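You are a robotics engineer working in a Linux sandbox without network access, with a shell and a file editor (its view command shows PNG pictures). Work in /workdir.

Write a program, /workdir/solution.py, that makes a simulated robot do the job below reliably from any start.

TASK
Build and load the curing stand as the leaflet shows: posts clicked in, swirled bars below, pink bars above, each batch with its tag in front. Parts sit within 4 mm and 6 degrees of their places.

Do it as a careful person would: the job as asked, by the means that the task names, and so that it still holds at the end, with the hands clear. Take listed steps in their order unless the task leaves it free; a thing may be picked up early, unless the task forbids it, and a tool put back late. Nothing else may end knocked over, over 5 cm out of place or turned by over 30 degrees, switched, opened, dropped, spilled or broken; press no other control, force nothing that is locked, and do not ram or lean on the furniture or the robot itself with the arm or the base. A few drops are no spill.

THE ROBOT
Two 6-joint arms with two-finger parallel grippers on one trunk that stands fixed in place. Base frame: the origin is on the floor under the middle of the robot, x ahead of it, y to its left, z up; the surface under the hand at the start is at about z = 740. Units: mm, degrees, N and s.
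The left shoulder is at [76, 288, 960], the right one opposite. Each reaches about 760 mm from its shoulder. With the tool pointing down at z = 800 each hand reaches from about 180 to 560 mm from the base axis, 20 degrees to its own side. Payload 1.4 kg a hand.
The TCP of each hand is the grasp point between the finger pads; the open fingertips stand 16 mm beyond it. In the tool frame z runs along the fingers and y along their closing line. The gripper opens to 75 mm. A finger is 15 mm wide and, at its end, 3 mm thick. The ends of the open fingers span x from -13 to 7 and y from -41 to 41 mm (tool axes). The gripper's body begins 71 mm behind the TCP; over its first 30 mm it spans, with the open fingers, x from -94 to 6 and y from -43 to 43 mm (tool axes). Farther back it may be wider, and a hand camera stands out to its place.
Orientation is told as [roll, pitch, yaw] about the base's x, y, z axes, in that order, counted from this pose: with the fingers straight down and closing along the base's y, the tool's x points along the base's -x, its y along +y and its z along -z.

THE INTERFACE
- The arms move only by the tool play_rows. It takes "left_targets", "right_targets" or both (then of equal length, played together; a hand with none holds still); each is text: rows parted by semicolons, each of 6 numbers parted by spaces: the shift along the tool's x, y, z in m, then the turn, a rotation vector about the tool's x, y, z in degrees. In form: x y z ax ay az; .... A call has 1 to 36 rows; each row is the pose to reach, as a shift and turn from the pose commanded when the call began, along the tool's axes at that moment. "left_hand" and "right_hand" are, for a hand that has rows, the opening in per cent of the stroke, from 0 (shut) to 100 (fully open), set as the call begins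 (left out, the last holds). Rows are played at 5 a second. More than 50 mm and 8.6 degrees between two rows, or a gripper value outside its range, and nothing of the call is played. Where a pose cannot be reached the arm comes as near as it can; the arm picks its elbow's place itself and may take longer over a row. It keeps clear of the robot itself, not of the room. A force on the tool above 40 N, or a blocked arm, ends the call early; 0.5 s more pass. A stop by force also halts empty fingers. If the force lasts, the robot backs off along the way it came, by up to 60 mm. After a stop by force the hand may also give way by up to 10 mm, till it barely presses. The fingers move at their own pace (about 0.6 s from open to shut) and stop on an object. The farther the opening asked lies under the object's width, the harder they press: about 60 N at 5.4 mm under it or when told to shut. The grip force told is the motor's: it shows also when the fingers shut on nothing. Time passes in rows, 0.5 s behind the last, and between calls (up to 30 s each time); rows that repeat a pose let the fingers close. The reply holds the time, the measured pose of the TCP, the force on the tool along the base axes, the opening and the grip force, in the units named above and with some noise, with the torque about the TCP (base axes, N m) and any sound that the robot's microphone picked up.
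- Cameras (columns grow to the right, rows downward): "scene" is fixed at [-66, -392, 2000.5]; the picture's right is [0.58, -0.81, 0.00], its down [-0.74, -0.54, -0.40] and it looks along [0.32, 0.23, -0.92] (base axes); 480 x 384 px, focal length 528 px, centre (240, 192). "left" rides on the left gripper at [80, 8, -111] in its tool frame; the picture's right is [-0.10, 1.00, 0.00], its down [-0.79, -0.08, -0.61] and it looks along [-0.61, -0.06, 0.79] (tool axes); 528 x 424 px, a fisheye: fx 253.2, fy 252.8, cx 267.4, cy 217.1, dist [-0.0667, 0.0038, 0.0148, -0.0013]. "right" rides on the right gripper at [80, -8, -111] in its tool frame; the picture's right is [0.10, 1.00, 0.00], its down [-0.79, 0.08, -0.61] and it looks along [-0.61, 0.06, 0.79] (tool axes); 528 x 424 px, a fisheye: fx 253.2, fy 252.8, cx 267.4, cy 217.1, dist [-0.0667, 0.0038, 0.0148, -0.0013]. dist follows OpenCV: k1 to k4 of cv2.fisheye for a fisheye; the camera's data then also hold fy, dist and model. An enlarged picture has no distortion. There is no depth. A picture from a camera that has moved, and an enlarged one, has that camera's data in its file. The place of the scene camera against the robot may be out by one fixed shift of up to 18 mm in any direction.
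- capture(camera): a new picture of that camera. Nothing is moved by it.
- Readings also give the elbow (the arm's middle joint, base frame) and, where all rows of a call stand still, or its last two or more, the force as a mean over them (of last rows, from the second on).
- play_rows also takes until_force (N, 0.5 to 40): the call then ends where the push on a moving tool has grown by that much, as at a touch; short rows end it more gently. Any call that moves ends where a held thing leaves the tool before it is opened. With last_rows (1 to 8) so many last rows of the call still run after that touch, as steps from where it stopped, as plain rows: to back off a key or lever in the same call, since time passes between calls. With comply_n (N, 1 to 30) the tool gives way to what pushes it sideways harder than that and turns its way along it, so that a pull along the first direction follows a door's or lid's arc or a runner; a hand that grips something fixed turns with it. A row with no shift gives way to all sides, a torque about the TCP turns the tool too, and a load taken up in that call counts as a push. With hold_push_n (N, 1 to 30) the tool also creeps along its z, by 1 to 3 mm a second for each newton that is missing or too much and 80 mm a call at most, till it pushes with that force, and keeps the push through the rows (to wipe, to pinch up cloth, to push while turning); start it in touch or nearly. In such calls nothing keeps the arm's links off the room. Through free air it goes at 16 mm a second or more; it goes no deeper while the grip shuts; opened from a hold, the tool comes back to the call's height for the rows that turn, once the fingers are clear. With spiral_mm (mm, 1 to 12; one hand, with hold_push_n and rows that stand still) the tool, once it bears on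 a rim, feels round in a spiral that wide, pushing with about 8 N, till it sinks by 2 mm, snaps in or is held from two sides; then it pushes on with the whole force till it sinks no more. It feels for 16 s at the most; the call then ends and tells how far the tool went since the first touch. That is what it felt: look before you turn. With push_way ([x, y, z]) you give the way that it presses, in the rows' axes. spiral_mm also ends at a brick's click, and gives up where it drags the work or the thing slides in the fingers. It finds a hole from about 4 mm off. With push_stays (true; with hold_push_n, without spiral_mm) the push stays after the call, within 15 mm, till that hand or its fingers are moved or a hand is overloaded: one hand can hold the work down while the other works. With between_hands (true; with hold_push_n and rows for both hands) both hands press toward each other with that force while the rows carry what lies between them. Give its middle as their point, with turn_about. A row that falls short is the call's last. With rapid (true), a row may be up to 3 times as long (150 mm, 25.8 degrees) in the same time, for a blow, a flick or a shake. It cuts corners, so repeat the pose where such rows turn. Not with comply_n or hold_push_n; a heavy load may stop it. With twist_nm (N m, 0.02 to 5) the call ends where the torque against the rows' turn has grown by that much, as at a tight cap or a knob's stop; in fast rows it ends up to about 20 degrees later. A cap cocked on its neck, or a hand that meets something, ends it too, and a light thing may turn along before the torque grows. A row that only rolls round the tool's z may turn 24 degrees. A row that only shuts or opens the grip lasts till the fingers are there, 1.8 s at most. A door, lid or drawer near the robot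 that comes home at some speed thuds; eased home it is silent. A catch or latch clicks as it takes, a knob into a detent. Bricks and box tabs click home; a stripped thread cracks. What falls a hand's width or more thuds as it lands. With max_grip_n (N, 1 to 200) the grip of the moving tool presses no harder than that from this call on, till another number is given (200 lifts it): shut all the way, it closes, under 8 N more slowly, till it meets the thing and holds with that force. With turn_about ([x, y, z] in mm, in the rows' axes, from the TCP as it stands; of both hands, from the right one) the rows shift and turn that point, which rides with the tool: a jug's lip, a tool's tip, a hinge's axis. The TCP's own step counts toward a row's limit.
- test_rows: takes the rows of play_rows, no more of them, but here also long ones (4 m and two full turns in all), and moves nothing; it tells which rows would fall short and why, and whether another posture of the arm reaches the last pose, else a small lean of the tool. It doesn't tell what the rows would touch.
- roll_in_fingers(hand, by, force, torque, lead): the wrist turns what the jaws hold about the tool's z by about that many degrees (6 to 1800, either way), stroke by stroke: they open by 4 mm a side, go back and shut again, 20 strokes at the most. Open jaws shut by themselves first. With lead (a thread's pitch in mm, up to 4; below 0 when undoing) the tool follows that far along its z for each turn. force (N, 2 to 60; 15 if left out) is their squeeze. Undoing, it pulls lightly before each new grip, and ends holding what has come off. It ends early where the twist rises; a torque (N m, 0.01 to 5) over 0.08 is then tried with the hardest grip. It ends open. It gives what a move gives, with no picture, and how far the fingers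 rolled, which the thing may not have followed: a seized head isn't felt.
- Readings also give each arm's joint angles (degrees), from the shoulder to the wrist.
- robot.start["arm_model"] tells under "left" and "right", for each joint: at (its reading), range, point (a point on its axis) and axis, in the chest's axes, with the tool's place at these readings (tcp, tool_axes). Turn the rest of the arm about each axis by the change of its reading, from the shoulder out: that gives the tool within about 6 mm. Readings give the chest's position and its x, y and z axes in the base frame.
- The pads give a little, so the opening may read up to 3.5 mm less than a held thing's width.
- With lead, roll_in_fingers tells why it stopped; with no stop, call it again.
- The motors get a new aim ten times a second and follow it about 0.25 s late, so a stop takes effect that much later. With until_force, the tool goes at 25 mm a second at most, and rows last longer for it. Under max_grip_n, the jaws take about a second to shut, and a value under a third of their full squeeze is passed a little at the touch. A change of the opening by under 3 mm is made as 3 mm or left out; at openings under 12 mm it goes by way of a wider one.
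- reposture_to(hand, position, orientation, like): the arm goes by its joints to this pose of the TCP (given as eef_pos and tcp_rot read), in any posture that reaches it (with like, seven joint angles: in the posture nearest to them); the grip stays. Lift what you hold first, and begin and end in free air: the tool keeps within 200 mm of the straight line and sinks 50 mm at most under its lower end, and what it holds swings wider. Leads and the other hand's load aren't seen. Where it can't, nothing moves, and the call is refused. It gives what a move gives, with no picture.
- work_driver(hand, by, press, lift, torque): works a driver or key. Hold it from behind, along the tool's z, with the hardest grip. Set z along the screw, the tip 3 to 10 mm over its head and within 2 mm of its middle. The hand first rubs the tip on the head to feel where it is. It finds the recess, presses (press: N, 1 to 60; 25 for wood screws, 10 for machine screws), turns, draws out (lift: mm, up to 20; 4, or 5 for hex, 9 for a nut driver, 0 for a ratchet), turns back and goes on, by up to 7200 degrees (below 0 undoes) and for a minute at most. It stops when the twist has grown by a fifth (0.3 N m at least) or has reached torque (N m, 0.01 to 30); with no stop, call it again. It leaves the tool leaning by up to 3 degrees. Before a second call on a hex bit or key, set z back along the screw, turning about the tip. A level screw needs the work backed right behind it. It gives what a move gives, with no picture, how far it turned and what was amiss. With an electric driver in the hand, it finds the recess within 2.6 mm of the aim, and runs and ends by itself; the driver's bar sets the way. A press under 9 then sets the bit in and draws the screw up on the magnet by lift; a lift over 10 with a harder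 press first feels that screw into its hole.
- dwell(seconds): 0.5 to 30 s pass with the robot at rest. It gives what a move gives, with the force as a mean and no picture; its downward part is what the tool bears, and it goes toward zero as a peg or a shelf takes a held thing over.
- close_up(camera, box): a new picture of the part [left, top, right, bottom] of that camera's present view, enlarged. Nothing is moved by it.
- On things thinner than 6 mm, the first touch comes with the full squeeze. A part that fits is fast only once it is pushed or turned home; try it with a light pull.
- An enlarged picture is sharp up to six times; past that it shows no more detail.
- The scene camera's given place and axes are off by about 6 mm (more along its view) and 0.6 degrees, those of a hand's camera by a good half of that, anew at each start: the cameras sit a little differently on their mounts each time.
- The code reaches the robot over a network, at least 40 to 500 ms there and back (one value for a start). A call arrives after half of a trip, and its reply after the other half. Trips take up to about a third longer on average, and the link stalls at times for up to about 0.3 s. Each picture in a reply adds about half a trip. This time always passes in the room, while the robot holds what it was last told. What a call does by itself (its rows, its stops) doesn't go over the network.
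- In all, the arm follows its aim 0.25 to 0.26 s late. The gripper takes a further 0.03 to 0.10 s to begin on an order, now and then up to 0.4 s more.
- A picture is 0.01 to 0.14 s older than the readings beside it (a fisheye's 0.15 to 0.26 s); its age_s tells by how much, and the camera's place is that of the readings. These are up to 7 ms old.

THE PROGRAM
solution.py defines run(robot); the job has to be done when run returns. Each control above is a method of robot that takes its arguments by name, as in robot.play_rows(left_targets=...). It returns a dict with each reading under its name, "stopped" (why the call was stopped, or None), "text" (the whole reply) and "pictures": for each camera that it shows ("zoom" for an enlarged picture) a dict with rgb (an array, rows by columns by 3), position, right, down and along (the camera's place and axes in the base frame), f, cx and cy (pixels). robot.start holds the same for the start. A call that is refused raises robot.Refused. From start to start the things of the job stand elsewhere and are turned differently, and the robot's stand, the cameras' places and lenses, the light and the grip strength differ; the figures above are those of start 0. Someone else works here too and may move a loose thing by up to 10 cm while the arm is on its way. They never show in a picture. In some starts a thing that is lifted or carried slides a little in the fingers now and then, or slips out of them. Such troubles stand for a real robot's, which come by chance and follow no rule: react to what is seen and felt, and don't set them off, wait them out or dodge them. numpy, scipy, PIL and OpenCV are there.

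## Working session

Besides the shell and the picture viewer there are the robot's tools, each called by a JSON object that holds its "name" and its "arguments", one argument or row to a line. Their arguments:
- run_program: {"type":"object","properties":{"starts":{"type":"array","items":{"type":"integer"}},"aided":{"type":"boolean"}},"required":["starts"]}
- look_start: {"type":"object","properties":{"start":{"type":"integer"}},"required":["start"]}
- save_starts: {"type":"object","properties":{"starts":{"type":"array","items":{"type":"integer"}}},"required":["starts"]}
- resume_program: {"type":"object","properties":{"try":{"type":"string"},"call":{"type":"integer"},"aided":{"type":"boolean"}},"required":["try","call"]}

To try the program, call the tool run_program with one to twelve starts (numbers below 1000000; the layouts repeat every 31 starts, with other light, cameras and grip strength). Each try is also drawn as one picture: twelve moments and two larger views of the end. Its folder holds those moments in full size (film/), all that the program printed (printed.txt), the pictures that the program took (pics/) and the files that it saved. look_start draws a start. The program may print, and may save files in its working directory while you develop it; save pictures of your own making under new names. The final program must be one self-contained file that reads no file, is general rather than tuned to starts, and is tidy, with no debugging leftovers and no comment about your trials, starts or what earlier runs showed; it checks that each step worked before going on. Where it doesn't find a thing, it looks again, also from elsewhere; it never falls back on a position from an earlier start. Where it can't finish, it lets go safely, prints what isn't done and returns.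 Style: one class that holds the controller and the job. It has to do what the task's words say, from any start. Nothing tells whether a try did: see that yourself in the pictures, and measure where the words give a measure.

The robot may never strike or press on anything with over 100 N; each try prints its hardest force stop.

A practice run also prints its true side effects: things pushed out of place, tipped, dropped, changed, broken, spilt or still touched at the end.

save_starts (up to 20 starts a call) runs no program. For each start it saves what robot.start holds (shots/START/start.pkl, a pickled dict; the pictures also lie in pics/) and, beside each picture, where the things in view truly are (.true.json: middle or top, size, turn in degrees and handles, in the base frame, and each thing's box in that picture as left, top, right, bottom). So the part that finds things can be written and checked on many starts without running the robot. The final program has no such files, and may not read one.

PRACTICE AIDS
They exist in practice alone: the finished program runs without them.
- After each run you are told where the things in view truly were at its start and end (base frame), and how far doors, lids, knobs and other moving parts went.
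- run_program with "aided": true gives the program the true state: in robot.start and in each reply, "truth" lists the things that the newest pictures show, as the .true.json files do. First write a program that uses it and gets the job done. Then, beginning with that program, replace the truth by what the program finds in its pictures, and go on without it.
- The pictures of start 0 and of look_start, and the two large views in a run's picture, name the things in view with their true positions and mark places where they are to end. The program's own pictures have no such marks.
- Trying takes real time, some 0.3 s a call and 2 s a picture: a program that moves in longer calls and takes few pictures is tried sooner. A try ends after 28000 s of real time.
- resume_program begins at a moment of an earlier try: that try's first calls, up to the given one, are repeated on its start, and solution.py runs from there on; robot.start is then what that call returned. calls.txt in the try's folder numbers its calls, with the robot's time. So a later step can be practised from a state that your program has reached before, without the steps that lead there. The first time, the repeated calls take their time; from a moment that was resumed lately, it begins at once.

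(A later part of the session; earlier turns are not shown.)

```bash
cd /workdir && cat parts/a_geometry.py parts/f_job.py parts/e_job.py
```

```text
"""Builds and loads the soap curing stand in the leaflet's order.

The hand cameras fit outline models of the parts.  A Kalman filter learns from these fits how far
each arm truly is from its readings, and every part is steered to its seat by sight.
Units are mm, degrees and N; poses are 4 x 4 matrices in the base frame.
"""
import re
from functools import lru_cache
from itertools import islice, product
from types import SimpleNamespace as Bag

import cv2
import numpy as np
from scipy.spatial.transform import Rotation

TABLE = 740.0
SIDE = {'left': 1, 'right': -1}
DOWN = np.diag([-1.0, 1.0, -1.0])
JOINT_LOW, JOINT_HIGH = np.array([-120, -60, 30, -86, -84, -115]), np.array([120, 110, 165, 86, 84, 115])


# ---------------------------------------------------------------- poses and arm geometry

def rx(a):
    c, s = np.cos(np.radians(a)), np.sin(np.radians(a))
    return np.array([[1, 0, 0], [0, c, -s], [0, s, c]])


def ry(a):
    c, s = np.cos(np.radians(a)), np.sin(np.radians(a))
    return np.array([[c, 0, s], [0, 1, 0], [-s, 0, c]])


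def rz(a):
    c, s = np.cos(np.radians(a)), np.sin(np.radians(a))
    return np.array([[c, -s, 0], [s, c, 0], [0, 0, 1]])


def pose(p=(0, 0, 0), R=np.eye(3)):
    T = np.eye(4)
    T[:3, :3], T[:3, 3] = R, p
    return T


def inv(T):
    return pose(-T[:3, :3].T @ T[:3, 3], T[:3, :3].T)


def apply(T, points):
    return np.asarray(points, float) @ T[:3, :3].T + T[:3, 3]


def nudged(T, step):
    """T shifted, and turned about its own origin, by a step given in the outer frame's axes."""
    return pose(T[:3, 3] + step[:3], Rotation.from_rotvec(step[3:], degrees=True).as_matrix() @ T[:3, :3])


def offset(A, B):
    """The step that nudges A to B."""
    return np.r_[B[:3, 3] - A[:3, 3], Rotation.from_matrix(B[:3, :3] @ A[:3, :3].T).as_rotvec(degrees=True)]


def raised(T, height):
    return pose((0, 0, height)) @ T


def heading(T):
    return np.degrees(np.arctan2(T[1, 0], T[0, 0]))


def unit(v):
    return v / (np.linalg.norm(v, axis=-1, keepdims=True) + 1e-12)


def tool_turn(yaw=0.0, tilt=0.0):
    """Fingers down, then swung ahead by tilt about their closing line, then turned by yaw."""
    return rz(yaw) @ ry(-tilt) @ DOWN


def shoulder(hand):
    return np.array([60.0, 300.0 * SIDE[hand], 960.0])


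def chain(hand, q):
    """The tool's pose and the Jacobian (mm and degrees per degree) at the six joint angles q."""
    A = rz(q[0])
    B = A @ ry(q[1])
    C = B @ ry(q[2] - 90)
    D = C @ ry(q[3] - 90)
    R = D @ rx(q[4]) @ rz(q[5]) @ DOWN
    links = [shoulder(hand), A @ [20, 0, 0], B @ [0, 0, 264], C @ [245, 0, 60], D @ [0, 0, -74], np.zeros(3)]
    points = np.cumsum(links, 0)
    tcp = points[-1] + R @ [44, 0, 166.3]
    axes = np.array([A[:, 2], A[:, 1], A[:, 1], A[:, 1], D[:, 0], -R[:, 2]])
    return pose(tcp, R), np.c_[np.radians(np.cross(axes, tcp - points)), axes].T


def joints(hand, T, least_bend=0.0):
    """The joint angles that bring the tool to T, or as near as an arm with that bend at the elbow comes."""
    R = T[:3, :3]
    wrist = T[:3, 3] - R @ [44, 0, 166.3] - shoulder(hand)
    swing = np.degrees(np.arctan2(wrist[1], wrist[0]))
    M = rz(-swing) @ R @ DOWN
    pitch = np.degrees(np.arctan2(M[0, 2], M[2, 2]))
    v = rz(-swing) @ wrist + ry(pitch) @ [0, 0, 74] - [20, 0, 0]
    upper, fore = 264.0, np.hypot(245, 60)
    bend = np.arccos(np.clip((v[0] ** 2 + v[2] ** 2 - upper ** 2 - fore ** 2) / (2 * upper * fore), -1, 1))
    bend = max(bend, np.radians(least_bend))
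    lift = np.degrees(np.arctan2(v[0], v[2]) - np.arctan2(fore * np.sin(bend), upper + fore * np.cos(bend)))
    elbow = np.degrees(bend + np.arctan2(60, 245))
    return np.array([swing, lift, elbow, pitch + 180 - lift - elbow,
                     np.degrees(np.arcsin(-M[1, 2])), np.degrees(np.arctan2(M[1, 0], M[1, 1]))])


def joint_margin(q):
    """Degrees left to the nearest end of a joint's useful range."""
    return min((q - JOINT_LOW).min(), (JOINT_HIGH - q).min())

    # ------------------------------------------------------------ planning a transfer

    def grasps(self, part, goal, awkward):
        """Ways to hold a part, the likeliest first; awkward ones are off its middle or by the fingertips.

        Each gives the hand, the part's turn at the pick and at the goal (it looks the same either way),
        the tool's pose in the part's frame, and how far the tool leans sideways at the pick."""
        def grasp(tilt, shift=(0, 0, 0)):
            R = tool_turn(0, tilt)
            return pose(np.array([0, 0, STYLES[part.kind].height]) + shift - R @ PAD, R)

        def bearing(hand, T):
            return np.degrees(np.arctan2(*(T[:3, 3] - shoulder(hand))[1::-1])) - heading(T)

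        hands = sorted(SIDE, key=lambda hand: -SIDE[hand] * (part.T[1, 3] + goal[1, 3]))
        if part.kind == 'post':
            swings = (0, 25, -25, 50, -50)
            return [(hand, bearing(hand, part.T) + a, bearing(hand, goal) + b, grasp(tilt), 0)
                    for tilt, hand, b, a in product((43, 50) if awkward else (15, 22, 29, 36), hands, swings, swings)]
        if part.kind == 'green shelf':
            return [(hand, 0, 0, grasp(tilt, (0, 48 * awkward * SIDE[hand], 0)), 0)
                    for tilt, hand in product((10, 5, 15, 0, 20, -5), hands)]
        if 'tag' in part.kind:
            return [(hand, 0, 0, grasp(tilt), lean) for lean, tilt, hand in
                    product((3, -3, 9, -9) if awkward else (0, 6, -6), (20, 25, 15, 30, 35, 40), hands)]
        shifts = ((0, 0, 9), (-20, 0, 9), (20, 0, 9)) if awkward else ((0, 0, 0),)
        return [(hand, flip, 0, grasp(tilt, shift), lean) for shift, lean, tilt, hand, flip in
                product(shifts, (0, 7, -7, 14, -14, 21, -21), (10, 20, 0, 28, -10, 35), hands, (0, 180))]

    def suits(self, plan, spare):
        """Whether the arm reaches both ends of a plan, and the fingers fit there, with that much to spare."""
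        hand, style = plan.hand, STYLES[plan.part.kind]
        pick, place = plan.part.T @ plan.taking, plan.base.T @ plan.seat @ plan.grasp
        if not all(self.reaches(hand, tool, margin + spare) for tool, margin in (
                (pick, 2), (place, 4), (raised(pick, style.clear), -1), (raised(place, style.depth + 15), 1))):
            return False
        itself, points = solids([(plan.part.T, BOXES[plan.part.kind])]), hand_points(plan.opening)
        return (all(gap(apply(raised(pick, z), points), itself) >= min(2.2 + spare / 3, style.room) for z in (0, 10, 20))
                and all(self.clearance(hand, raised(T, z), hand_points(opening), plan.others) >= min(spare, style.room)
                        for T, opening in ((pick, plan.opening), (place, style.width + 8)) for z in (0, 15, 30)))

    def plan(self, parts, base, seat):
        """A way to bring one of the parts to a seat on the base, with room to spare if there is any; else None."""
        for (spare, awkward), part in product(((5, False), (2.5, False), (4, True), (2, True), (0.5, False), (0.5, True)), parts):
            style, others = STYLES[part.kind], self.obstacles(part)
            for hand, turn, end_turn, grasp, lean in self.grasps(part, base.T @ seat, awkward):
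                pad = apply(grasp, PAD)
                plan = Bag(hand=hand, part=part, base=base, seat=seat @ pose(R=rz(end_turn)), turn=pose(R=rz(turn)), grasp=grasp,
                           taking=pose(R=rz(turn)) @ pose(pad, rx(lean)) @ pose(-pad) @ grasp, spare=spare, others=others)
                ends = part.T @ plan.taking, base.T @ plan.seat @ grasp
                if any(joint_margin(joints(hand, T)) < -12 for T in ends):
                    continue
                for plan.opening in style.width + np.array([16, 13, 10, 8, 20]):
                    if self.suits(plan, spare):
                        if self.route(hand, *(raised(T, style.depth + 10) for T in ends), self.loaded_hand(part.kind, inv(grasp)), others):
                            self.note('plan', part.kind, part.number, hand, 'turn', turn, end_turn, 'tilt', np.degrees(np.arcsin(grasp[0, 2])), 'lean', lean, 'at', pad, 'open', plan.opening, 'spare', spare)
                            return plan
                        break
        return None

    # ------------------------------------------------------------ taking and setting parts

    def follow(self, view, part):
        """Refits a part that stands where it was last seen; False if it is not there."""
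        if part.number < len(self.marks):
            return view.support.get(part.kind, 0) > 0.7
        T, support = self.fit([view], part, part.T, STYLES[part.kind].spread)
        self.note('follow', part.kind, part.number, offset(part.T, T), support)
        if support > 0.62:
            self.set_in(part, part.base, inv(part.base.T) @ T)
        return support > 0.62

    def approach(self, plan):
        """Looks at the part from just above it; False if the plan no longer suits what is seen."""
        hand, part, style = plan.hand, plan.part, STYLES[plan.part.kind]
        self.travel(hand, raised(part.T @ plan.taking, style.clear), plan.opening)
        view = self.look(hand)
        if not self.follow(view, part):
            raise Trouble('the %s is not where it was' % part.kind)
        for other in self.parts:
            if other is not part and other.base is self.table and np.linalg.norm(offset(other.T, part.T)[:3]) < 90:
                self.follow(view, other)
        plan.others = self.obstacles(part)
        return np.linalg.norm(offset(view.tool, raised(part.T @ plan.taking, style.clear))[:3]) < 12 and self.suits(plan, 0.6 * plan.spare)

    def check_grip(self, view, part):
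        """Refits the held part in the tool's frame."""
        bare = Bag(**{**vars(view), 'tool': np.eye(4), 'alone': True})
        grip, support = self.fit([bare], part, part.grip, (2.5, 0.3, 2.5, 0.4, 2.5, 0.4))
        self.note('grip', part.kind, offset(part.grip, grip), support)
        if support > 0.5:
            part.grip = grip

    def take(self, plan):
        hand, part, style = plan.hand, plan.part, STYLES[plan.part.kind]

        def pick(height=0.0):
            return raised(part.T @ plan.taking, height)

        self.settle(hand, pick(style.clear))
        self.glide(hand, [pick()], 15)
        if part.base is not self.table:
            self.settle(hand, pick())
        self.note('at grasp', offset(pick(), self.true_pose(hand)))
        if offset(pick(), self.true_pose(hand))[2] > 6:
            self.glide(hand, [pick(style.clear)], 15)
            raise Trouble('the fingers do not pass the %s' % part.kind)
        step = offset(inv(plan.taking) @ plan.turn, inv(self.true_pose(hand)) @ part.T @ plan.turn) * [1, 0, 1, 0, 1, 0]
        self.set_fingers(hand, 0, style.force)
        self.note('closed', self.opening(hand), self.reply[hand + '_grip_force'])
        if not style.width - 5 < self.opening(hand) < style.width + 2:
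            self.set_fingers(hand, plan.opening)
            self.glide(hand, [pick(style.clear)], 15)
            raise Trouble('the fingers missed the %s' % part.kind)
        part.hand, part.grip, part.base = hand, nudged(inv(plan.grasp), step), None
        self.glide(hand, [pick(style.depth + 10)], 8)

    def line_up(self, part, base, seat, height, slack):
        """Steers the held part, by sight, to a height over its seat on the base part."""
        hand = part.hand
        self.travel(hand, raised(base.T @ seat, height + 8) @ inv(part.grip))
        for k in range(6):
            if k:
                self.settle(hand, raised(base.T @ seat, height) @ inv(part.grip))
            view = self.look(hand)
            self.check_grip(view, part)
            miss = offset(raised(base.T @ seat, height), view.tool @ part.grip)
            self.note('miss', miss)
            if k and np.linalg.norm(miss[:2]) < slack and np.abs(miss[3:]).max() < 1.0:
                return

    def put(self, part, base, seat):
        hand, style = part.hand, STYLES[part.kind]
        for _ in range(3):
            self.line_up(part, base, seat, style.depth + 3, style.slack)
            self.settle(hand, raised(base.T @ seat, style.depth + 3) @ inv(part.grip), style.depth + 7)
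            miss = offset(base.T @ seat, self.true_pose(hand) @ part.grip)
            self.note('down', miss, self.reply[hand + '_wrist_force'], self.reply['text'].count('click'))
            if miss[2] < style.depth / 2:
                return
            self.glide(hand, [raised(base.T @ seat, style.depth + 10) @ inv(part.grip)], 10)
        raise Trouble('the %s does not go in' % part.kind)

    def click_in(self, part, base, seat):
        hand = part.hand
        q, force = joints(hand, self.reading(hand)), 0
        for more in (10, 16, 22, 28, 34):
            pressed = self.press(hand, q, np.r_[np.linspace(force, more, 4)[1:], more, more])
            force = more
            self.note('press', force, offset(base.T @ seat, self.true_pose(hand) @ part.grip), joints(hand, self.reading(hand)) - q,
                      self.reply[hand + '_wrist_force'], self.reply[hand + '_wrist_torque'], [l for l in self.reply['text'].split('\n') if 'ound' in l or 'click' in l])
            if not pressed or 'click' in self.reply['text']:
                break
        if pressed:
            self.press(hand, joints(hand, self.reading(hand)), np.linspace(force, 0, 6)[1:])

    def let_go(self, part, base, seat):
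        hand, style = part.hand, STYLES[part.kind]
        self.set_fingers(hand, style.width + 9)
        part.hand = None
        self.set_in(part, base, seat)
        if part is self.green:
            self.doubt(part, 5 * LYING, afresh=True)
        self.doubt(self.bottom, LYING)
        self.glide(hand, [raised(self.true_pose(hand), style.clear)], 12)
        view = self.look(hand)
        T, support = self.fit([view], part, part.T, (2, 2, 3, 2, 2, 2))
        self.note('result', part.kind, offset(base.T @ seat, T), support)

    def transfer(self, planner):
        """Carries out what the planner proposes, asking it anew where a close look shows things otherwise."""
        for k in range(5):
            plan = planner()
            if plan is None:
                raise Trouble('no arm reaches')
            if k == 0:
                self.checkpoint(plan.part.kind.replace(' ', '_'))
            if self.approach(plan):
                break
        self.take(plan)
        self.put(plan.part, plan.base, plan.seat)
        if plan.part.kind == 'post':
            self.click_in(plan.part, plan.base, plan.seat)
        self.let_go(plan.part, plan.base, plan.seat)

    # ------------------------------------------------------------ the leaflet's steps

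    def next_bar(self, shelf, kind):
        """Fills the pockets from the far end; a pocket beyond the first arm's reach is served by way of a nearer one."""
        seats, bars = [pose((0, y, POCKET_FLOOR + BAR[2])) for y in POCKETS], self.of_kind(kind)
        loose = sorted((bar for bar in bars if bar.base is not shelf), key=lambda bar: bar.T[0, 3])
        filled = {np.abs(POCKETS - bar.seat[1, 3]).argmin(): bar for bar in bars if bar.base is shelf}
        side = np.sign(np.mean([bar.T[1, 3] for bar in loose]) - shelf.T[1, 3])
        empty = sorted((k for k in range(6) if k not in filled), key=lambda k: side * k)
        passing = [bar for k, bar in filled.items() if side * k > side * empty[0]]
        plan = self.plan(passing + loose[:1], shelf, seats[empty[0]])
        for choice, k in product((loose[:1], loose[1:]), empty):
            plan = plan or self.plan(choice, shelf, seats[k])
        return plan

    def next_post(self):
        posts = self.of_kind('post')
        x, y = HOLES[sum(post.base is self.bottom for post in posts)]
        loose = sorted((post for post in posts if post.base is not self.bottom), key=lambda post: -y * post.T[1, 3])
        return self.plan(loose, self.bottom, pose((x, y, SHELF_TOP)))

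    def aside(self, tag):
        """A plan to stand a tag on the table, as far from everything as may be."""
        obstacles, spots = self.obstacles(tag), []
        for x, y, yaw in product(range(-150, 60, 25), range(-400, -180, 8), (0, 90, -90)):
            T = self.bottom.T @ pose((x, y, TAG[2]), rz(yaw))
            spots.append((gap(apply(raised(T, 45), skin(-TAG, TAG * [1, 1, -1], 5)), obstacles, 45.0), T))
        spots.sort(key=lambda spot: -spot[0])
        return next(filter(None, (self.plan([tag], self.table, inv(self.table.T) @ T) for _, T in spots[:40])), None)

    def fill(self, kind, base, planner):
        while any(part.base is not base for part in self.of_kind(kind)):
            self.transfer(planner)

    def checkpoint(self, name):
        pass

    def build(self):
        bottom, green, slot = self.bottom, self.green, pose((SLOT_X, 0, SLOT_FLOOR + TAG[2]))
        swirl_tag, rose_tag = self.of_kind('swirl tag'), self.of_kind('rose tag')
        self.fill('swirled bar', bottom, lambda: self.next_bar(bottom, 'swirled bar'))
        self.fill('swirl tag', bottom, lambda: self.plan(swirl_tag, bottom, slot))
        # The built stand bars the way to the rack, so the rose tag waits on the table for its turn.
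        self.fill('rose tag', self.table, lambda: self.aside(rose_tag[0]))
        self.fill('post', bottom, self.next_post)
        self.fill('green shelf', bottom, lambda: self.plan([green], bottom, pose((0, 0, SHELF_TOP + POST_BODY))))
        self.fill('pink bar', green, lambda: self.next_bar(green, 'pink bar'))
        self.fill('rose tag', green, lambda: self.plan(rose_tag, green, slot))
        for hand in SIDE:
            self.travel(hand, REST[hand])

    def work(self):
        self.survey()
        self.build()


def run(robot):
    Job(robot).work()
    # ------------------------------------------------------------ finding the parts

    def look_from(self, hand, place, yaw=0.0, tilt=0.0, opening=None):
        """A view from a place, or from the nearest one toward the resting place that the arm reaches."""
        T = pose(place, tool_turn(yaw, tilt))
        for _ in range(40):
            if self.reaches(hand, T, 8):
                break
            T = nudged(T, np.r_[8 * unit((REST[hand][:3, 3] - T[:3, 3]) * [1, 1, 0]), 0, 0, 0])
        self.travel(hand, T, opening)
        return self.capture(hand)

    def survey_shelves(self, hand):
        first = self.view_from(hand, self.robot.start['pictures'][hand])
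        first.opening = self.robot.start[hand + '_opening']
        middle = 0.0 if self.bottom.T is None else self.bottom.T[1, 3]
        for x, y in ((340, 50), (320, -70), (320, 160), (400, 50), (270, 50)):
            view = self.look_from(hand, (x, middle + y * SIDE[hand], 985), opening=75)
            self.calibrate([first, view])
            self.adopt(view, self.find_shelves(view))
            if view.support.get('bottom shelf', 0) > 0.7 and self.green.T is not None:
                return
        raise Trouble('the shelves were not found')

    def survey_rack(self, hand):
        for x, y in ((45, 70), (20, 0), (60, 130)):
            view = self.look_from(hand, (*apply(self.bottom.T, (x, y * SIDE[hand], 0))[:2], 915), tilt=22)
            self.register(view)
            if self.rack.T is None and (guess := self.find_rack(view)):
                self.adopt(view, guess)
            if self.rack.T is not None:
                return view
        raise Trouble('the rack was not found')

    def survey_side(self, hand, xs):
        """Views along the strip of table on the hand's side of the shelves."""
        views = []
        for x in xs:
            views.append(self.look_from(hand, (x, self.bottom.T[1, 3] + 215 * SIDE[hand], 915), yaw=-80 * SIDE[hand]))
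            self.register(views[-1])
        return views

    def add_bars(self, views, side):
        start = pose((410, self.bottom.T[1, 3] + 250 * side, TABLE + BAR[2]))
        for support, kind, T in self.bar_candidates(views, start, (270, 150), 100):
            if len(self.of_kind(kind)) < 6 and not self.occupied(apply(T, lattice(3 - BAR, BAR - 3, 12))):
                self.note('bar', kind, support, T[:2, 3], heading(T))
                self.set_in(self.new_part(kind), self.table, inv(self.table.T) @ T)

    def of_kind(self, kind):
        return [part for part in self.parts if part.kind == kind and part.T is not None]

    @staticmethod
    def set_in(part, base, seat):
        part.T, part.base, part.seat = base.T @ seat, base, seat

    def survey(self):
        rack_views = []
        for hand in SIDE:
            self.travel(hand, REST[hand])
        for hand in ('left', 'right'):
            self.survey_shelves(hand)
            rack_views.append(self.survey_rack(hand))
            if hand == 'left':
                for y in RACK_POSTS:
                    self.set_in(self.new_part('post'), self.rack, pose((0, y, RACK[2])))
            x = self.bottom.T[0, 3]
            self.add_bars(self.survey_side(hand, (x + 70, x - 60, x - 180)), SIDE[hand])
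        seats = [pose((0, y, 15)) for y in RACK_TAGS]
        face = lattice((-1.5, -20, 0), (-1.5, 20, 16), 4)
        seats.sort(key=lambda seat: np.median(self.colours(rack_views, self.rack.T @ seat, face) @ PINK))
        for kind, seat in zip(('swirl tag', 'rose tag'), seats):
            self.set_in(self.new_part(kind), self.rack, seat)
        self.fence()

    def fence(self):
        """Keeps the hands off the leaflet, which leans back behind all the parts, and off the next workplace."""
        foot = max(self.rack.T[0, 3] + 50, *(part.T[0, 3] + 15 for part in self.parts))
        self.keep_out += [(pose((foot, self.bottom.T[1, 3], TABLE), ry(30)), np.array([((0, -300, 40), (60, 300, 330))], float)),
                         (pose(self.bottom.T[:3, 3]), np.array([((-260, -700, 0), (200, -415, 70))], float))]
```

```bash
cd /workdir && cat parts/c_seeing.py
```

```text
# ---------------------------------------------------------------- the controller and the job

# What the filter holds for an arm: joint offsets, their change with reach and height, a shift of the
# shoulder, a turn of the tool, and a rest that holds only near the latest picture.
ARM_SPREAD = np.r_[0.7, [2.0] * 5, [0.3] * 6, 2, 2, 3, [0.3] * 3, [1.3] * 3, [0.3] * 3]
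ARM_STATES = len(ARM_SPREAD)
LYING = np.array([1, 1, 0.003, 0.001, 0.001, 0.2])      # relative freedom of a thing on a level support
MAP_STEP = 2.0
# A joint trails its command by its friction band, and hangs off it by the sag (degrees).
FRICTION_BAND = np.array([0.35, 1.27, 0.87, 0.6, 0.6, 0.6])
SAG = np.array([0, -0.1, -0.15, 0, 0, 0])
STIFFNESS = np.array([80, 80, 80, 10, 10, 10])          # of the joints, in N m per radian
REACHES = (22, 5, 4, 3, 2, 2, 2)        # pixels scanned in the rounds of a fit; the first is a rough search

REST = {hand: pose((300, 420 * SIDE[hand], 970), DOWN) for hand in SIDE}
# How a part is handled: its width between the fingers, the grip's height in its frame and force, how far
# the fingers rise to clear it, how deep it sits, how exactly it is aimed, and how far it may be off when seen anew.
BAR_STYLE = Bag(width=28, height=13, force=30, clear=42, depth=9, room=4, slack=0.9, spread=2.5 * LYING * [1, 1, 100, 100, 100, 4])
TAG_STYLE = Bag(width=50, height=13, force=15, clear=34, depth=12, room=2.5, slack=0.5, spread=(1.5, 1.5, 0.7, 0.3, 3, 1.5))
STYLES = {'swirled bar': BAR_STYLE, 'pink bar': BAR_STYLE, 'swirl tag': TAG_STYLE, 'rose tag': TAG_STYLE,
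          'post': Bag(width=16, height=POST_BODY - 18, force=200, clear=60, depth=PEG_DOWN, room=4, slack=0.6, spread=(1.5, 1.5, 0.5, 1, 1, 0.01)),
          'green shelf': Bag(width=16, height=14, force=200, clear=30, depth=PEG_UP, room=1.5, slack=0.7, spread=None)}


class Trouble(Exception):
    """A step did not work out."""


class Job:
    def __init__(self, robot):
        self.robot, self.reply = robot, robot.start
        self.aim = {hand: self.reading(hand) for hand in SIDE}
        self.nominal_mount = {hand: inv(self.reading(hand)) @ self.camera_pose(robot.start['pictures'][hand])
                              for hand in SIDE}
        self.mount = dict(self.nominal_mount)
        self.last_look = dict(self.aim)
        self.parts, self.table = [], Bag(T=np.eye(4))
        self.bottom, self.green, self.rack = self.marks = [
            self.new_part(kind) for kind in ('bottom shelf', 'green shelf', 'rack')]
        self.state = np.zeros(2 * ARM_STATES + 6 * len(self.marks))
        self.cov = np.diag(np.r_[ARM_SPREAD, ARM_SPREAD, np.zeros(6 * len(self.marks))] ** 2)
        self.keep_out = [(np.eye(4), np.array([((0, -2000, 0), (2000, 2000, TABLE - 1))]))]

    def new_part(self, kind, T=None):
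        """T is the part's pose, grip its pose in the hand that holds it, seat its pose on the base that it sits in."""
        self.parts.append(Bag(kind=kind, T=T, hand=None, grip=None, base=None, seat=None, number=len(self.parts)))
        return self.parts[-1]

    # ------------------------------------------------------------ where the hands truly are

    def reading(self, hand):
        turn = Rotation.from_euler('xyz', self.reply[hand + '_tcp_rot'], degrees=True).as_matrix()
        return pose(self.reply[hand + '_eef_pos'], turn @ DOWN)

    def opening(self, hand):
        return self.reply[hand + '_opening']

    @staticmethod
    def camera_pose(picture):
        u, _, vt = np.linalg.svd(np.c_[picture['right'], picture['down'], picture['along']])
        return pose(picture['position'], u @ vt)

    def arm_states(self, hand):
        return np.arange(ARM_STATES) + ARM_STATES * (hand == 'right')

    def mark_states(self, mark):
        return np.arange(6) + 2 * ARM_STATES + 6 * mark.number

    def error_rows(self, hand, read):
        """The matrix that turns the filter's state into the step from a read pose to the true one."""
        J = chain(hand, joints(hand, read))[1]
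        reach = (np.hypot(*(read[:2, 3] - shoulder(hand)[:2])) - 400) / 150
        rows = np.zeros((6, len(self.state)))
        rows[:, self.arm_states(hand)] = np.c_[J, J[:, 1:4] * reach, J[:, 1:4] * (read[2, 3] - 900) / 100,
                                               np.eye(6)[:, :3], np.eye(6)[:, 3:] @ read[:3, :3], np.eye(6)]
        return rows

    def true_pose(self, hand, read=None):
        read = self.reading(hand) if read is None else read
        return nudged(read, self.error_rows(hand, read) @ self.state)

    def read_pose(self, hand, T):
        """What the arm reads when the tool is truly at T."""
        read = T
        for _ in range(3):
            read = nudged(read, offset(self.true_pose(hand, read), T))
        return read

    def doubt(self, mark, spread, afresh=False):
        """Widens the filter's doubt about a landmark's pose; afresh drops all it knew of it."""
        k = self.mark_states(mark)
        if afresh:
            self.cov[k], self.cov[:, k] = 0, 0
        self.cov[k, k] += np.asarray(spread) ** 2

    # ------------------------------------------------------------ seeing

    def view_from(self, hand, picture):
        read = self.reading(hand)
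        return Bag(hand=hand, read=read, tool=self.true_pose(hand), mount=self.mount[hand], opening=self.opening(hand),
                   image=balanced(picture['rgb']), lens={k: v for k, v in picture.items() if k != 'rgb'})

    def capture(self, hand):
        return self.view_from(hand, self.robot.capture(camera=hand)['pictures'][hand])

    def look(self, hand):
        view = self.capture(hand)
        self.register(view)
        return view

    def calibrate(self, views):
        """Finds where a camera sits on its hand from the outline of the fingers."""
        nominal = mount = self.nominal_mount[views[0].hand]
        prior = np.diag(np.array([3, 2, 4, 0.25, 0.25, 0.25]) ** -2.0)
        for reach in (12, 9, 6, 3, 2, 2):
            bare = [Bag(image=view.image, lens=view.lens, tool=np.eye(4), mount=mount) for view in views]
            steps, J = map(np.concatenate, zip(*(self.scan(b, placed(inv(mount), finger_outline(view.opening)), mount, reach)
                                                 for b, view in zip(bare, views))))
            mount = nudged(mount, improvement(steps, -J, prior, offset(nominal, mount))[0])
        self.mount[views[0].hand] = mount
        for view in views:
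            view.mount = mount

    def pose_in(self, view, part):
        if part.hand is None:
            return part.T
        return (view.tool if part.hand == view.hand else self.true_pose(part.hand)) @ part.grip

    def clear_sight(self, view, points, own=None, behind=0.0):
        """Which points show in the view, not hidden by the hand or by a part other than own."""
        eye = (view.tool @ view.mount)[:3, 3]
        clear = in_picture(view, points)
        covers = [(view.tool, hand_boxes(view.opening), 1.5)]
        covers += [(self.pose_in(view, part), BOXES[part.kind], 1.5) for part in self.parts
                   if part is not own and part.T is not None and own is not False and not hasattr(view, 'alone')]
        for T, boxes, grow in covers:
            back = inv(T)
            clear[clear] = ~crosses(apply(back, points[clear]), apply(back, eye), boxes, grow, behind)
        return clear

    def showing(self, view, part, T):
        """The samples of a part's outline, in its own frame, that the view shows with the part at T."""
        eye = apply(inv(T), (view.tool @ view.mount)[:3, 3])
        rows = outline(part.kind, eye)
        if part.kind in SHELF_OUTLINE:
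            rows = rows[~crosses(rows[:, :3], eye, SHELF_BOXES, -0.4)]
        return rows[self.clear_sight(view, apply(T, rows[:, :3]), part, 3.0)]

    @staticmethod
    def scan(view, rows, T, reach):
        """The colour steps across outline samples placed at T, and their pixels' gradients for a step of T."""
        rows = placed(T, rows)
        steps, gradient = edge_steps(view, rows, reach)
        return steps, lever(rows[:, :3], T[:3, 3], gradient)

    def fit(self, views, part, start, spread):
        """The part's pose by its outline, and the share of that outline which the pictures bear out."""
        T, support, cov = start, 0.0, np.diag(np.asarray(spread, float) ** 2)
        for k, reach in enumerate(REACHES):
            if k in (0, 1, 3):
                shown = [(view, rows) for view in views for rows in [self.showing(view, part, T)] if len(rows)]
            if sum(len(rows) for _, rows in shown) < 12:
                return start, 0.0
            steps, J = map(np.concatenate, zip(*(self.scan(view, rows, T, reach) for view, rows in shown)))
            if k == 0:
                T = nudged(T, consensus(steps, J, cov))
            else:
                T = nudged(T, improvement(steps, J, np.linalg.inv(cov), offset(start, T))[0])
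                support = borne_out(steps).mean()
        return T, support

    def top_view(self, view, grid):
        """The view laid onto a grid of points, and where the hand and the picture's rim leave it clear."""
        coarse = grid[::2, ::2]
        clear = self.clear_sight(view, coarse.reshape(-1, 3), False).reshape(coarse.shape[:2]).astype(np.uint8)
        return (cv2.GaussianBlur(sample(view.image, pixels_of(view, grid)), (0, 0), 0.6),
                cv2.erode(clear, None).repeat(2, 0).repeat(2, 1)[:len(grid), :grid.shape[1]])

    def search(self, views, kind, start, span, turns, count=1):
        """The likeliest poses of a level part within span (x, y) of start, by the outline of its top."""
        rows = placed(pose(R=start[:3, :3]), outline(kind, start[2, :3] * 1e5 + 1e-3))
        rows = rows[rows[:, 2] > rows[:, 2].max() - 2]
        wooden = kind in SHELF_OUTLINE or kind == 'rack'
        radius = int(np.linalg.norm(rows[:, :2], axis=1).max() / MAP_STEP) + 5
        xs, ys = (np.arange(-n, n + 1) * MAP_STEP for n in np.array(span) // MAP_STEP + radius)
        grid = np.stack(np.meshgrid(xs, ys, [rows[:, 2].mean()], indexing='ij'), -1)[:, :, 0] + start[:3, 3]
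        edges, seen, tint = 0, 1e-3, np.ones(grid.shape[:2])
        for view in views:
            top, clear = self.top_view(view, grid)
            slope = np.gradient(top, axis=0) + 1j * np.gradient(top, axis=1)
            if wooden:
                step = -slope @ rows[0, 9:]
            else:
                step = (slope ** 2).mean(2) + 1.5 * (slope[..., 0] - slope[..., 2]) ** 2
                tint = np.minimum(tint, np.where(clear, unlike_table(top), 1))
            weight = clear * unit((view.tool @ view.mount)[:3, 3] - grid)[..., 2] ** 4
            edges, seen = edges + weight * step / (np.abs(step) + (12 if wooden else 30)), seen + weight
        edges, tint = edges / seen, cv2.morphologyEx(tint, cv2.MORPH_CLOSE, np.ones((5, 5)))
        field = cv2.GaussianBlur(np.dstack([edges.real, edges.imag, tint * (seen > 2e-3)]).astype(np.float32), (0, 0), 0.8)
        scores = []
        for turn in turns:
            turned = placed(pose(R=rz(turn)), rows)
            out = unit(turned[:, 6:8])
            way = (out @ [1, 1j]) ** (1 if wooden else 2)
            kernel = np.zeros((2 * radius + 1, 2 * radius + 1, 3), np.float32)
            for shift, value in ((0, np.c_[way.real, way.imag, 0 * way.real]), (-3, [0, 0, 1.5 * (not wooden)]), (4, [0, 0, -1.5 * (not wooden)])):
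                np.add.at(kernel, tuple(np.round((turned[:, :2] + shift * out).T / MAP_STEP).astype(int) + radius), value)
            scores.append(cv2.matchTemplate(field, kernel, cv2.TM_CCORR))
        best, which, poses = np.max(scores, 0), np.argmax(scores, 0), []
        for _ in range(count):
            i, j = np.unravel_index(best.argmax(), best.shape)
            poses.append(nudged(start, np.r_[xs[i + radius], ys[j + radius], 0, 0, 0, turns[which[i, j]]]))
            best[max(i - 4, 0):i + 5, max(j - 4, 0):j + 5] = -np.inf
        return poses

    def register(self, view, guesses=None):
        """Fits the landmarks in a view and updates the filter with them; says which bore the fit out."""
        hand, near = view.hand, self.arm_states(view.hand)[-6:]
        keep = np.exp(-np.linalg.norm(offset(self.last_look[hand], view.read) * [1, 1, 1, 3, 3, 3]) / 120 - 0.03)
        self.last_look[hand] = view.read
        self.state[near] *= keep
        self.cov[near] *= keep
        self.cov[:, near] *= keep
        self.cov[near, near] += (1 - keep ** 2) * ARM_SPREAD[-6:] ** 2
        marks = [mark for mark in self.marks if mark.T is not None and mark.hand is None]
        for mark in marks:
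            self.doubt(mark, 0.15 * LYING)
        while True:
            G = np.vstack([self.error_rows(hand, view.read)] + [np.eye(len(self.state))[self.mark_states(m)] for m in marks])
            before = G @ self.cov @ G.T + np.diag(np.r_[0.15, 0.15, 0.15, 0.06, 0.06, 0.06, [0.05] * 3, [0.02] * 3][
                np.r_[:6, np.tile(np.arange(6, 12), len(marks))]] ** 2)
            step, after, support = self.align(view, marks, guesses or {}, before)
            poor = [mark for mark, share in zip(marks, support) if share < 0.3]
            if not poor:
                break
            marks = [mark for mark in marks if not any(mark is p for p in poor)]
        gain = self.cov @ G.T @ np.linalg.inv(before)
        self.state += gain @ step
        self.cov -= gain @ (before - after) @ gain.T
        for mark in self.marks:
            k = self.mark_states(mark)
            if mark is self.bottom and mark.T is not None:
                self.table.T = nudged(mark.T, self.state[k] * [1, 1, 0, 0, 0, 1]) @ inv(mark.T) @ self.table.T
            if mark.T is not None:
                mark.T, self.state[k] = nudged(mark.T, self.state[k]), 0
        for part in self.parts[len(self.marks):]:
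            if part.base is not None:
                part.T = part.base.T @ part.seat
        view.tool = nudged(view.read, G[:6] @ (self.state - gain @ step) + step[:6])
        view.support = {mark.kind: share for mark, share in zip(marks, support)}

    def align(self, view, marks, guesses, before):
        """The steps of the tool and the landmarks that best explain a view, their covariance and support."""
        expected, prior = self.error_rows(view.hand, view.read) @ self.state, np.linalg.inv(before)
        step = np.concatenate([np.zeros(6)] + [offset(m.T, guesses.get(m.kind, m.T)) for m in marks])
        for k, reach in enumerate((9, 7, 5) + REACHES[1:] if guesses else REACHES):
            view.tool = nudged(view.read, expected + step[:6])
            poses = [nudged(mark.T, step[6 * i + 6:6 * i + 12]) for i, mark in enumerate(marks)]
            if k in (0, 1, 3):
                shown = [self.showing(view, mark, T) for mark, T in zip(marks, poses)]
            used = [i for i, rows in enumerate(shown) if len(rows) >= 25]
            if not used:
                return 0 * step, before, [0.0] * len(marks)
            scans = [self.scan(view, shown[i], poses[i], reach) for i in used]
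            steps, own = map(np.concatenate, zip(*scans))
            owner = np.repeat(used, [len(shown[i]) for i in used])
            arms = np.array([T[:3, 3] - view.tool[:3, 3] for T in poses])[owner]
            J = np.hstack([-own - np.c_[0 * arms, np.radians(np.cross(arms, own[:, :3]))]]
                          + [own * (owner == i)[:, None] for i in range(len(marks))])
            if reach == REACHES[0]:
                step = step + consensus(steps, J, before)
            else:
                change, after = improvement(steps, J, prior, step)
                step = step + change
        return step, after, [borne_out(steps)[owner == i].mean() if i in used else 0.0 for i in range(len(marks))]

    def colours(self, views, T, points):
        """The colours, from all views that show them, of points given in the frame T."""
        points = apply(T, points)
        return np.concatenate([sample(v.image, pixels_of(v, points)[None])[0][self.clear_sight(v, points, False)]
                               for v in views])

    def find_shelves(self, view):
        """Poses for the shelves that a view shows well, told apart by their end blocks."""
        guesses = {}
        ends = [(x, y, SHELF_TOP) for x in range(-24, 25, 8) for y in (-158, -150, 150, 158)]
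        for T in self.search([view], 'green shelf', pose((380, 0, TABLE)), (220, 260), np.arange(-21, 22, 3), 14):
            T, support = self.fit([view], self.green, T, [4, 4, 5, 2, 2, 1.5])
            dots = self.colours([view], T, ends)
            for kind, fits in (('green shelf', dots[:, 1] > dots[:, 0] + 12), ('bottom shelf', dots[:, 0] > dots[:, 2] + 45)):
                if len(dots) < 7 or support < 0.45 or fits.mean() < 0.75:
                    continue
                score = support * len(self.showing(view, self.green, T)) ** 0.5
                if score > guesses.get(kind, (0, None))[0]:
                    guesses[kind] = score, T
        return {kind: T for kind, (_, T) in guesses.items()}

    def adopt(self, view, guesses):
        """Registers a view from guessed poses; a landmark that is new or far from its place starts afresh."""
        for mark in self.marks:
            if mark.kind in guesses:
                T = guesses[mark.kind]
                allowed = 8 + 4 * np.sqrt((lambda G: (G @ self.cov @ G.T).diagonal())(self.error_rows(view.hand, view.read))[:3].sum())
                if mark.T is None or np.linalg.norm(offset(mark.T, T)[:2]) > allowed:
                    mark.T = pose((*T[:2, 3], TABLE + (RACK[2] if mark is self.rack else 0)), rz(heading(T)))
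                    self.doubt(mark, 50 * LYING, afresh=True)
        self.register(view, guesses)

    def find_rack(self, view):
        start = pose((*apply(self.bottom.T, (120, 0, 0))[:2], TABLE + RACK[2]))
        fits = [self.fit([view], self.rack, T, 9 * LYING) for T in self.search([view], 'rack', start, (70, 120), np.arange(-15, 16, 2), 4)]
        T, support = max(fits, key=lambda fit: fit[1])
        return {'rack': T} if support > 0.5 else {}

    def occupied(self, points, but=None):
        """Whether one of the points lies in a known part."""
        return any(inside(points, part.T, BOXES[part.kind]).any() for part in self.parts
                   if part is not but and part.T is not None and part.hand is None)

    def bar_candidates(self, views, start, span, count):
        """(support, kind, pose) of what looks like a bar on the table and is no known part, best first."""
        found, top = [], lattice((-35, -9, 30), (35, 9, 30), 6)
        for T in self.search(views, 'swirled bar', start, span, np.arange(-90, 90, 6), count):
            if self.occupied(apply(T, lattice(8 - BAR, BAR - 8, 12))) or soap_kind(self.colours(views, T, top)) is None:
                continue
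            T, support = self.fit(views, Bag(kind='swirled bar'), T, 2.5 * LYING * [1, 1, 1, 1, 1, 5])
            kind = soap_kind(self.colours(views, T, top))
            if kind and support > 0.66:
                found.append((support, kind, T))
        return sorted(found, key=lambda item: -item[0])
```

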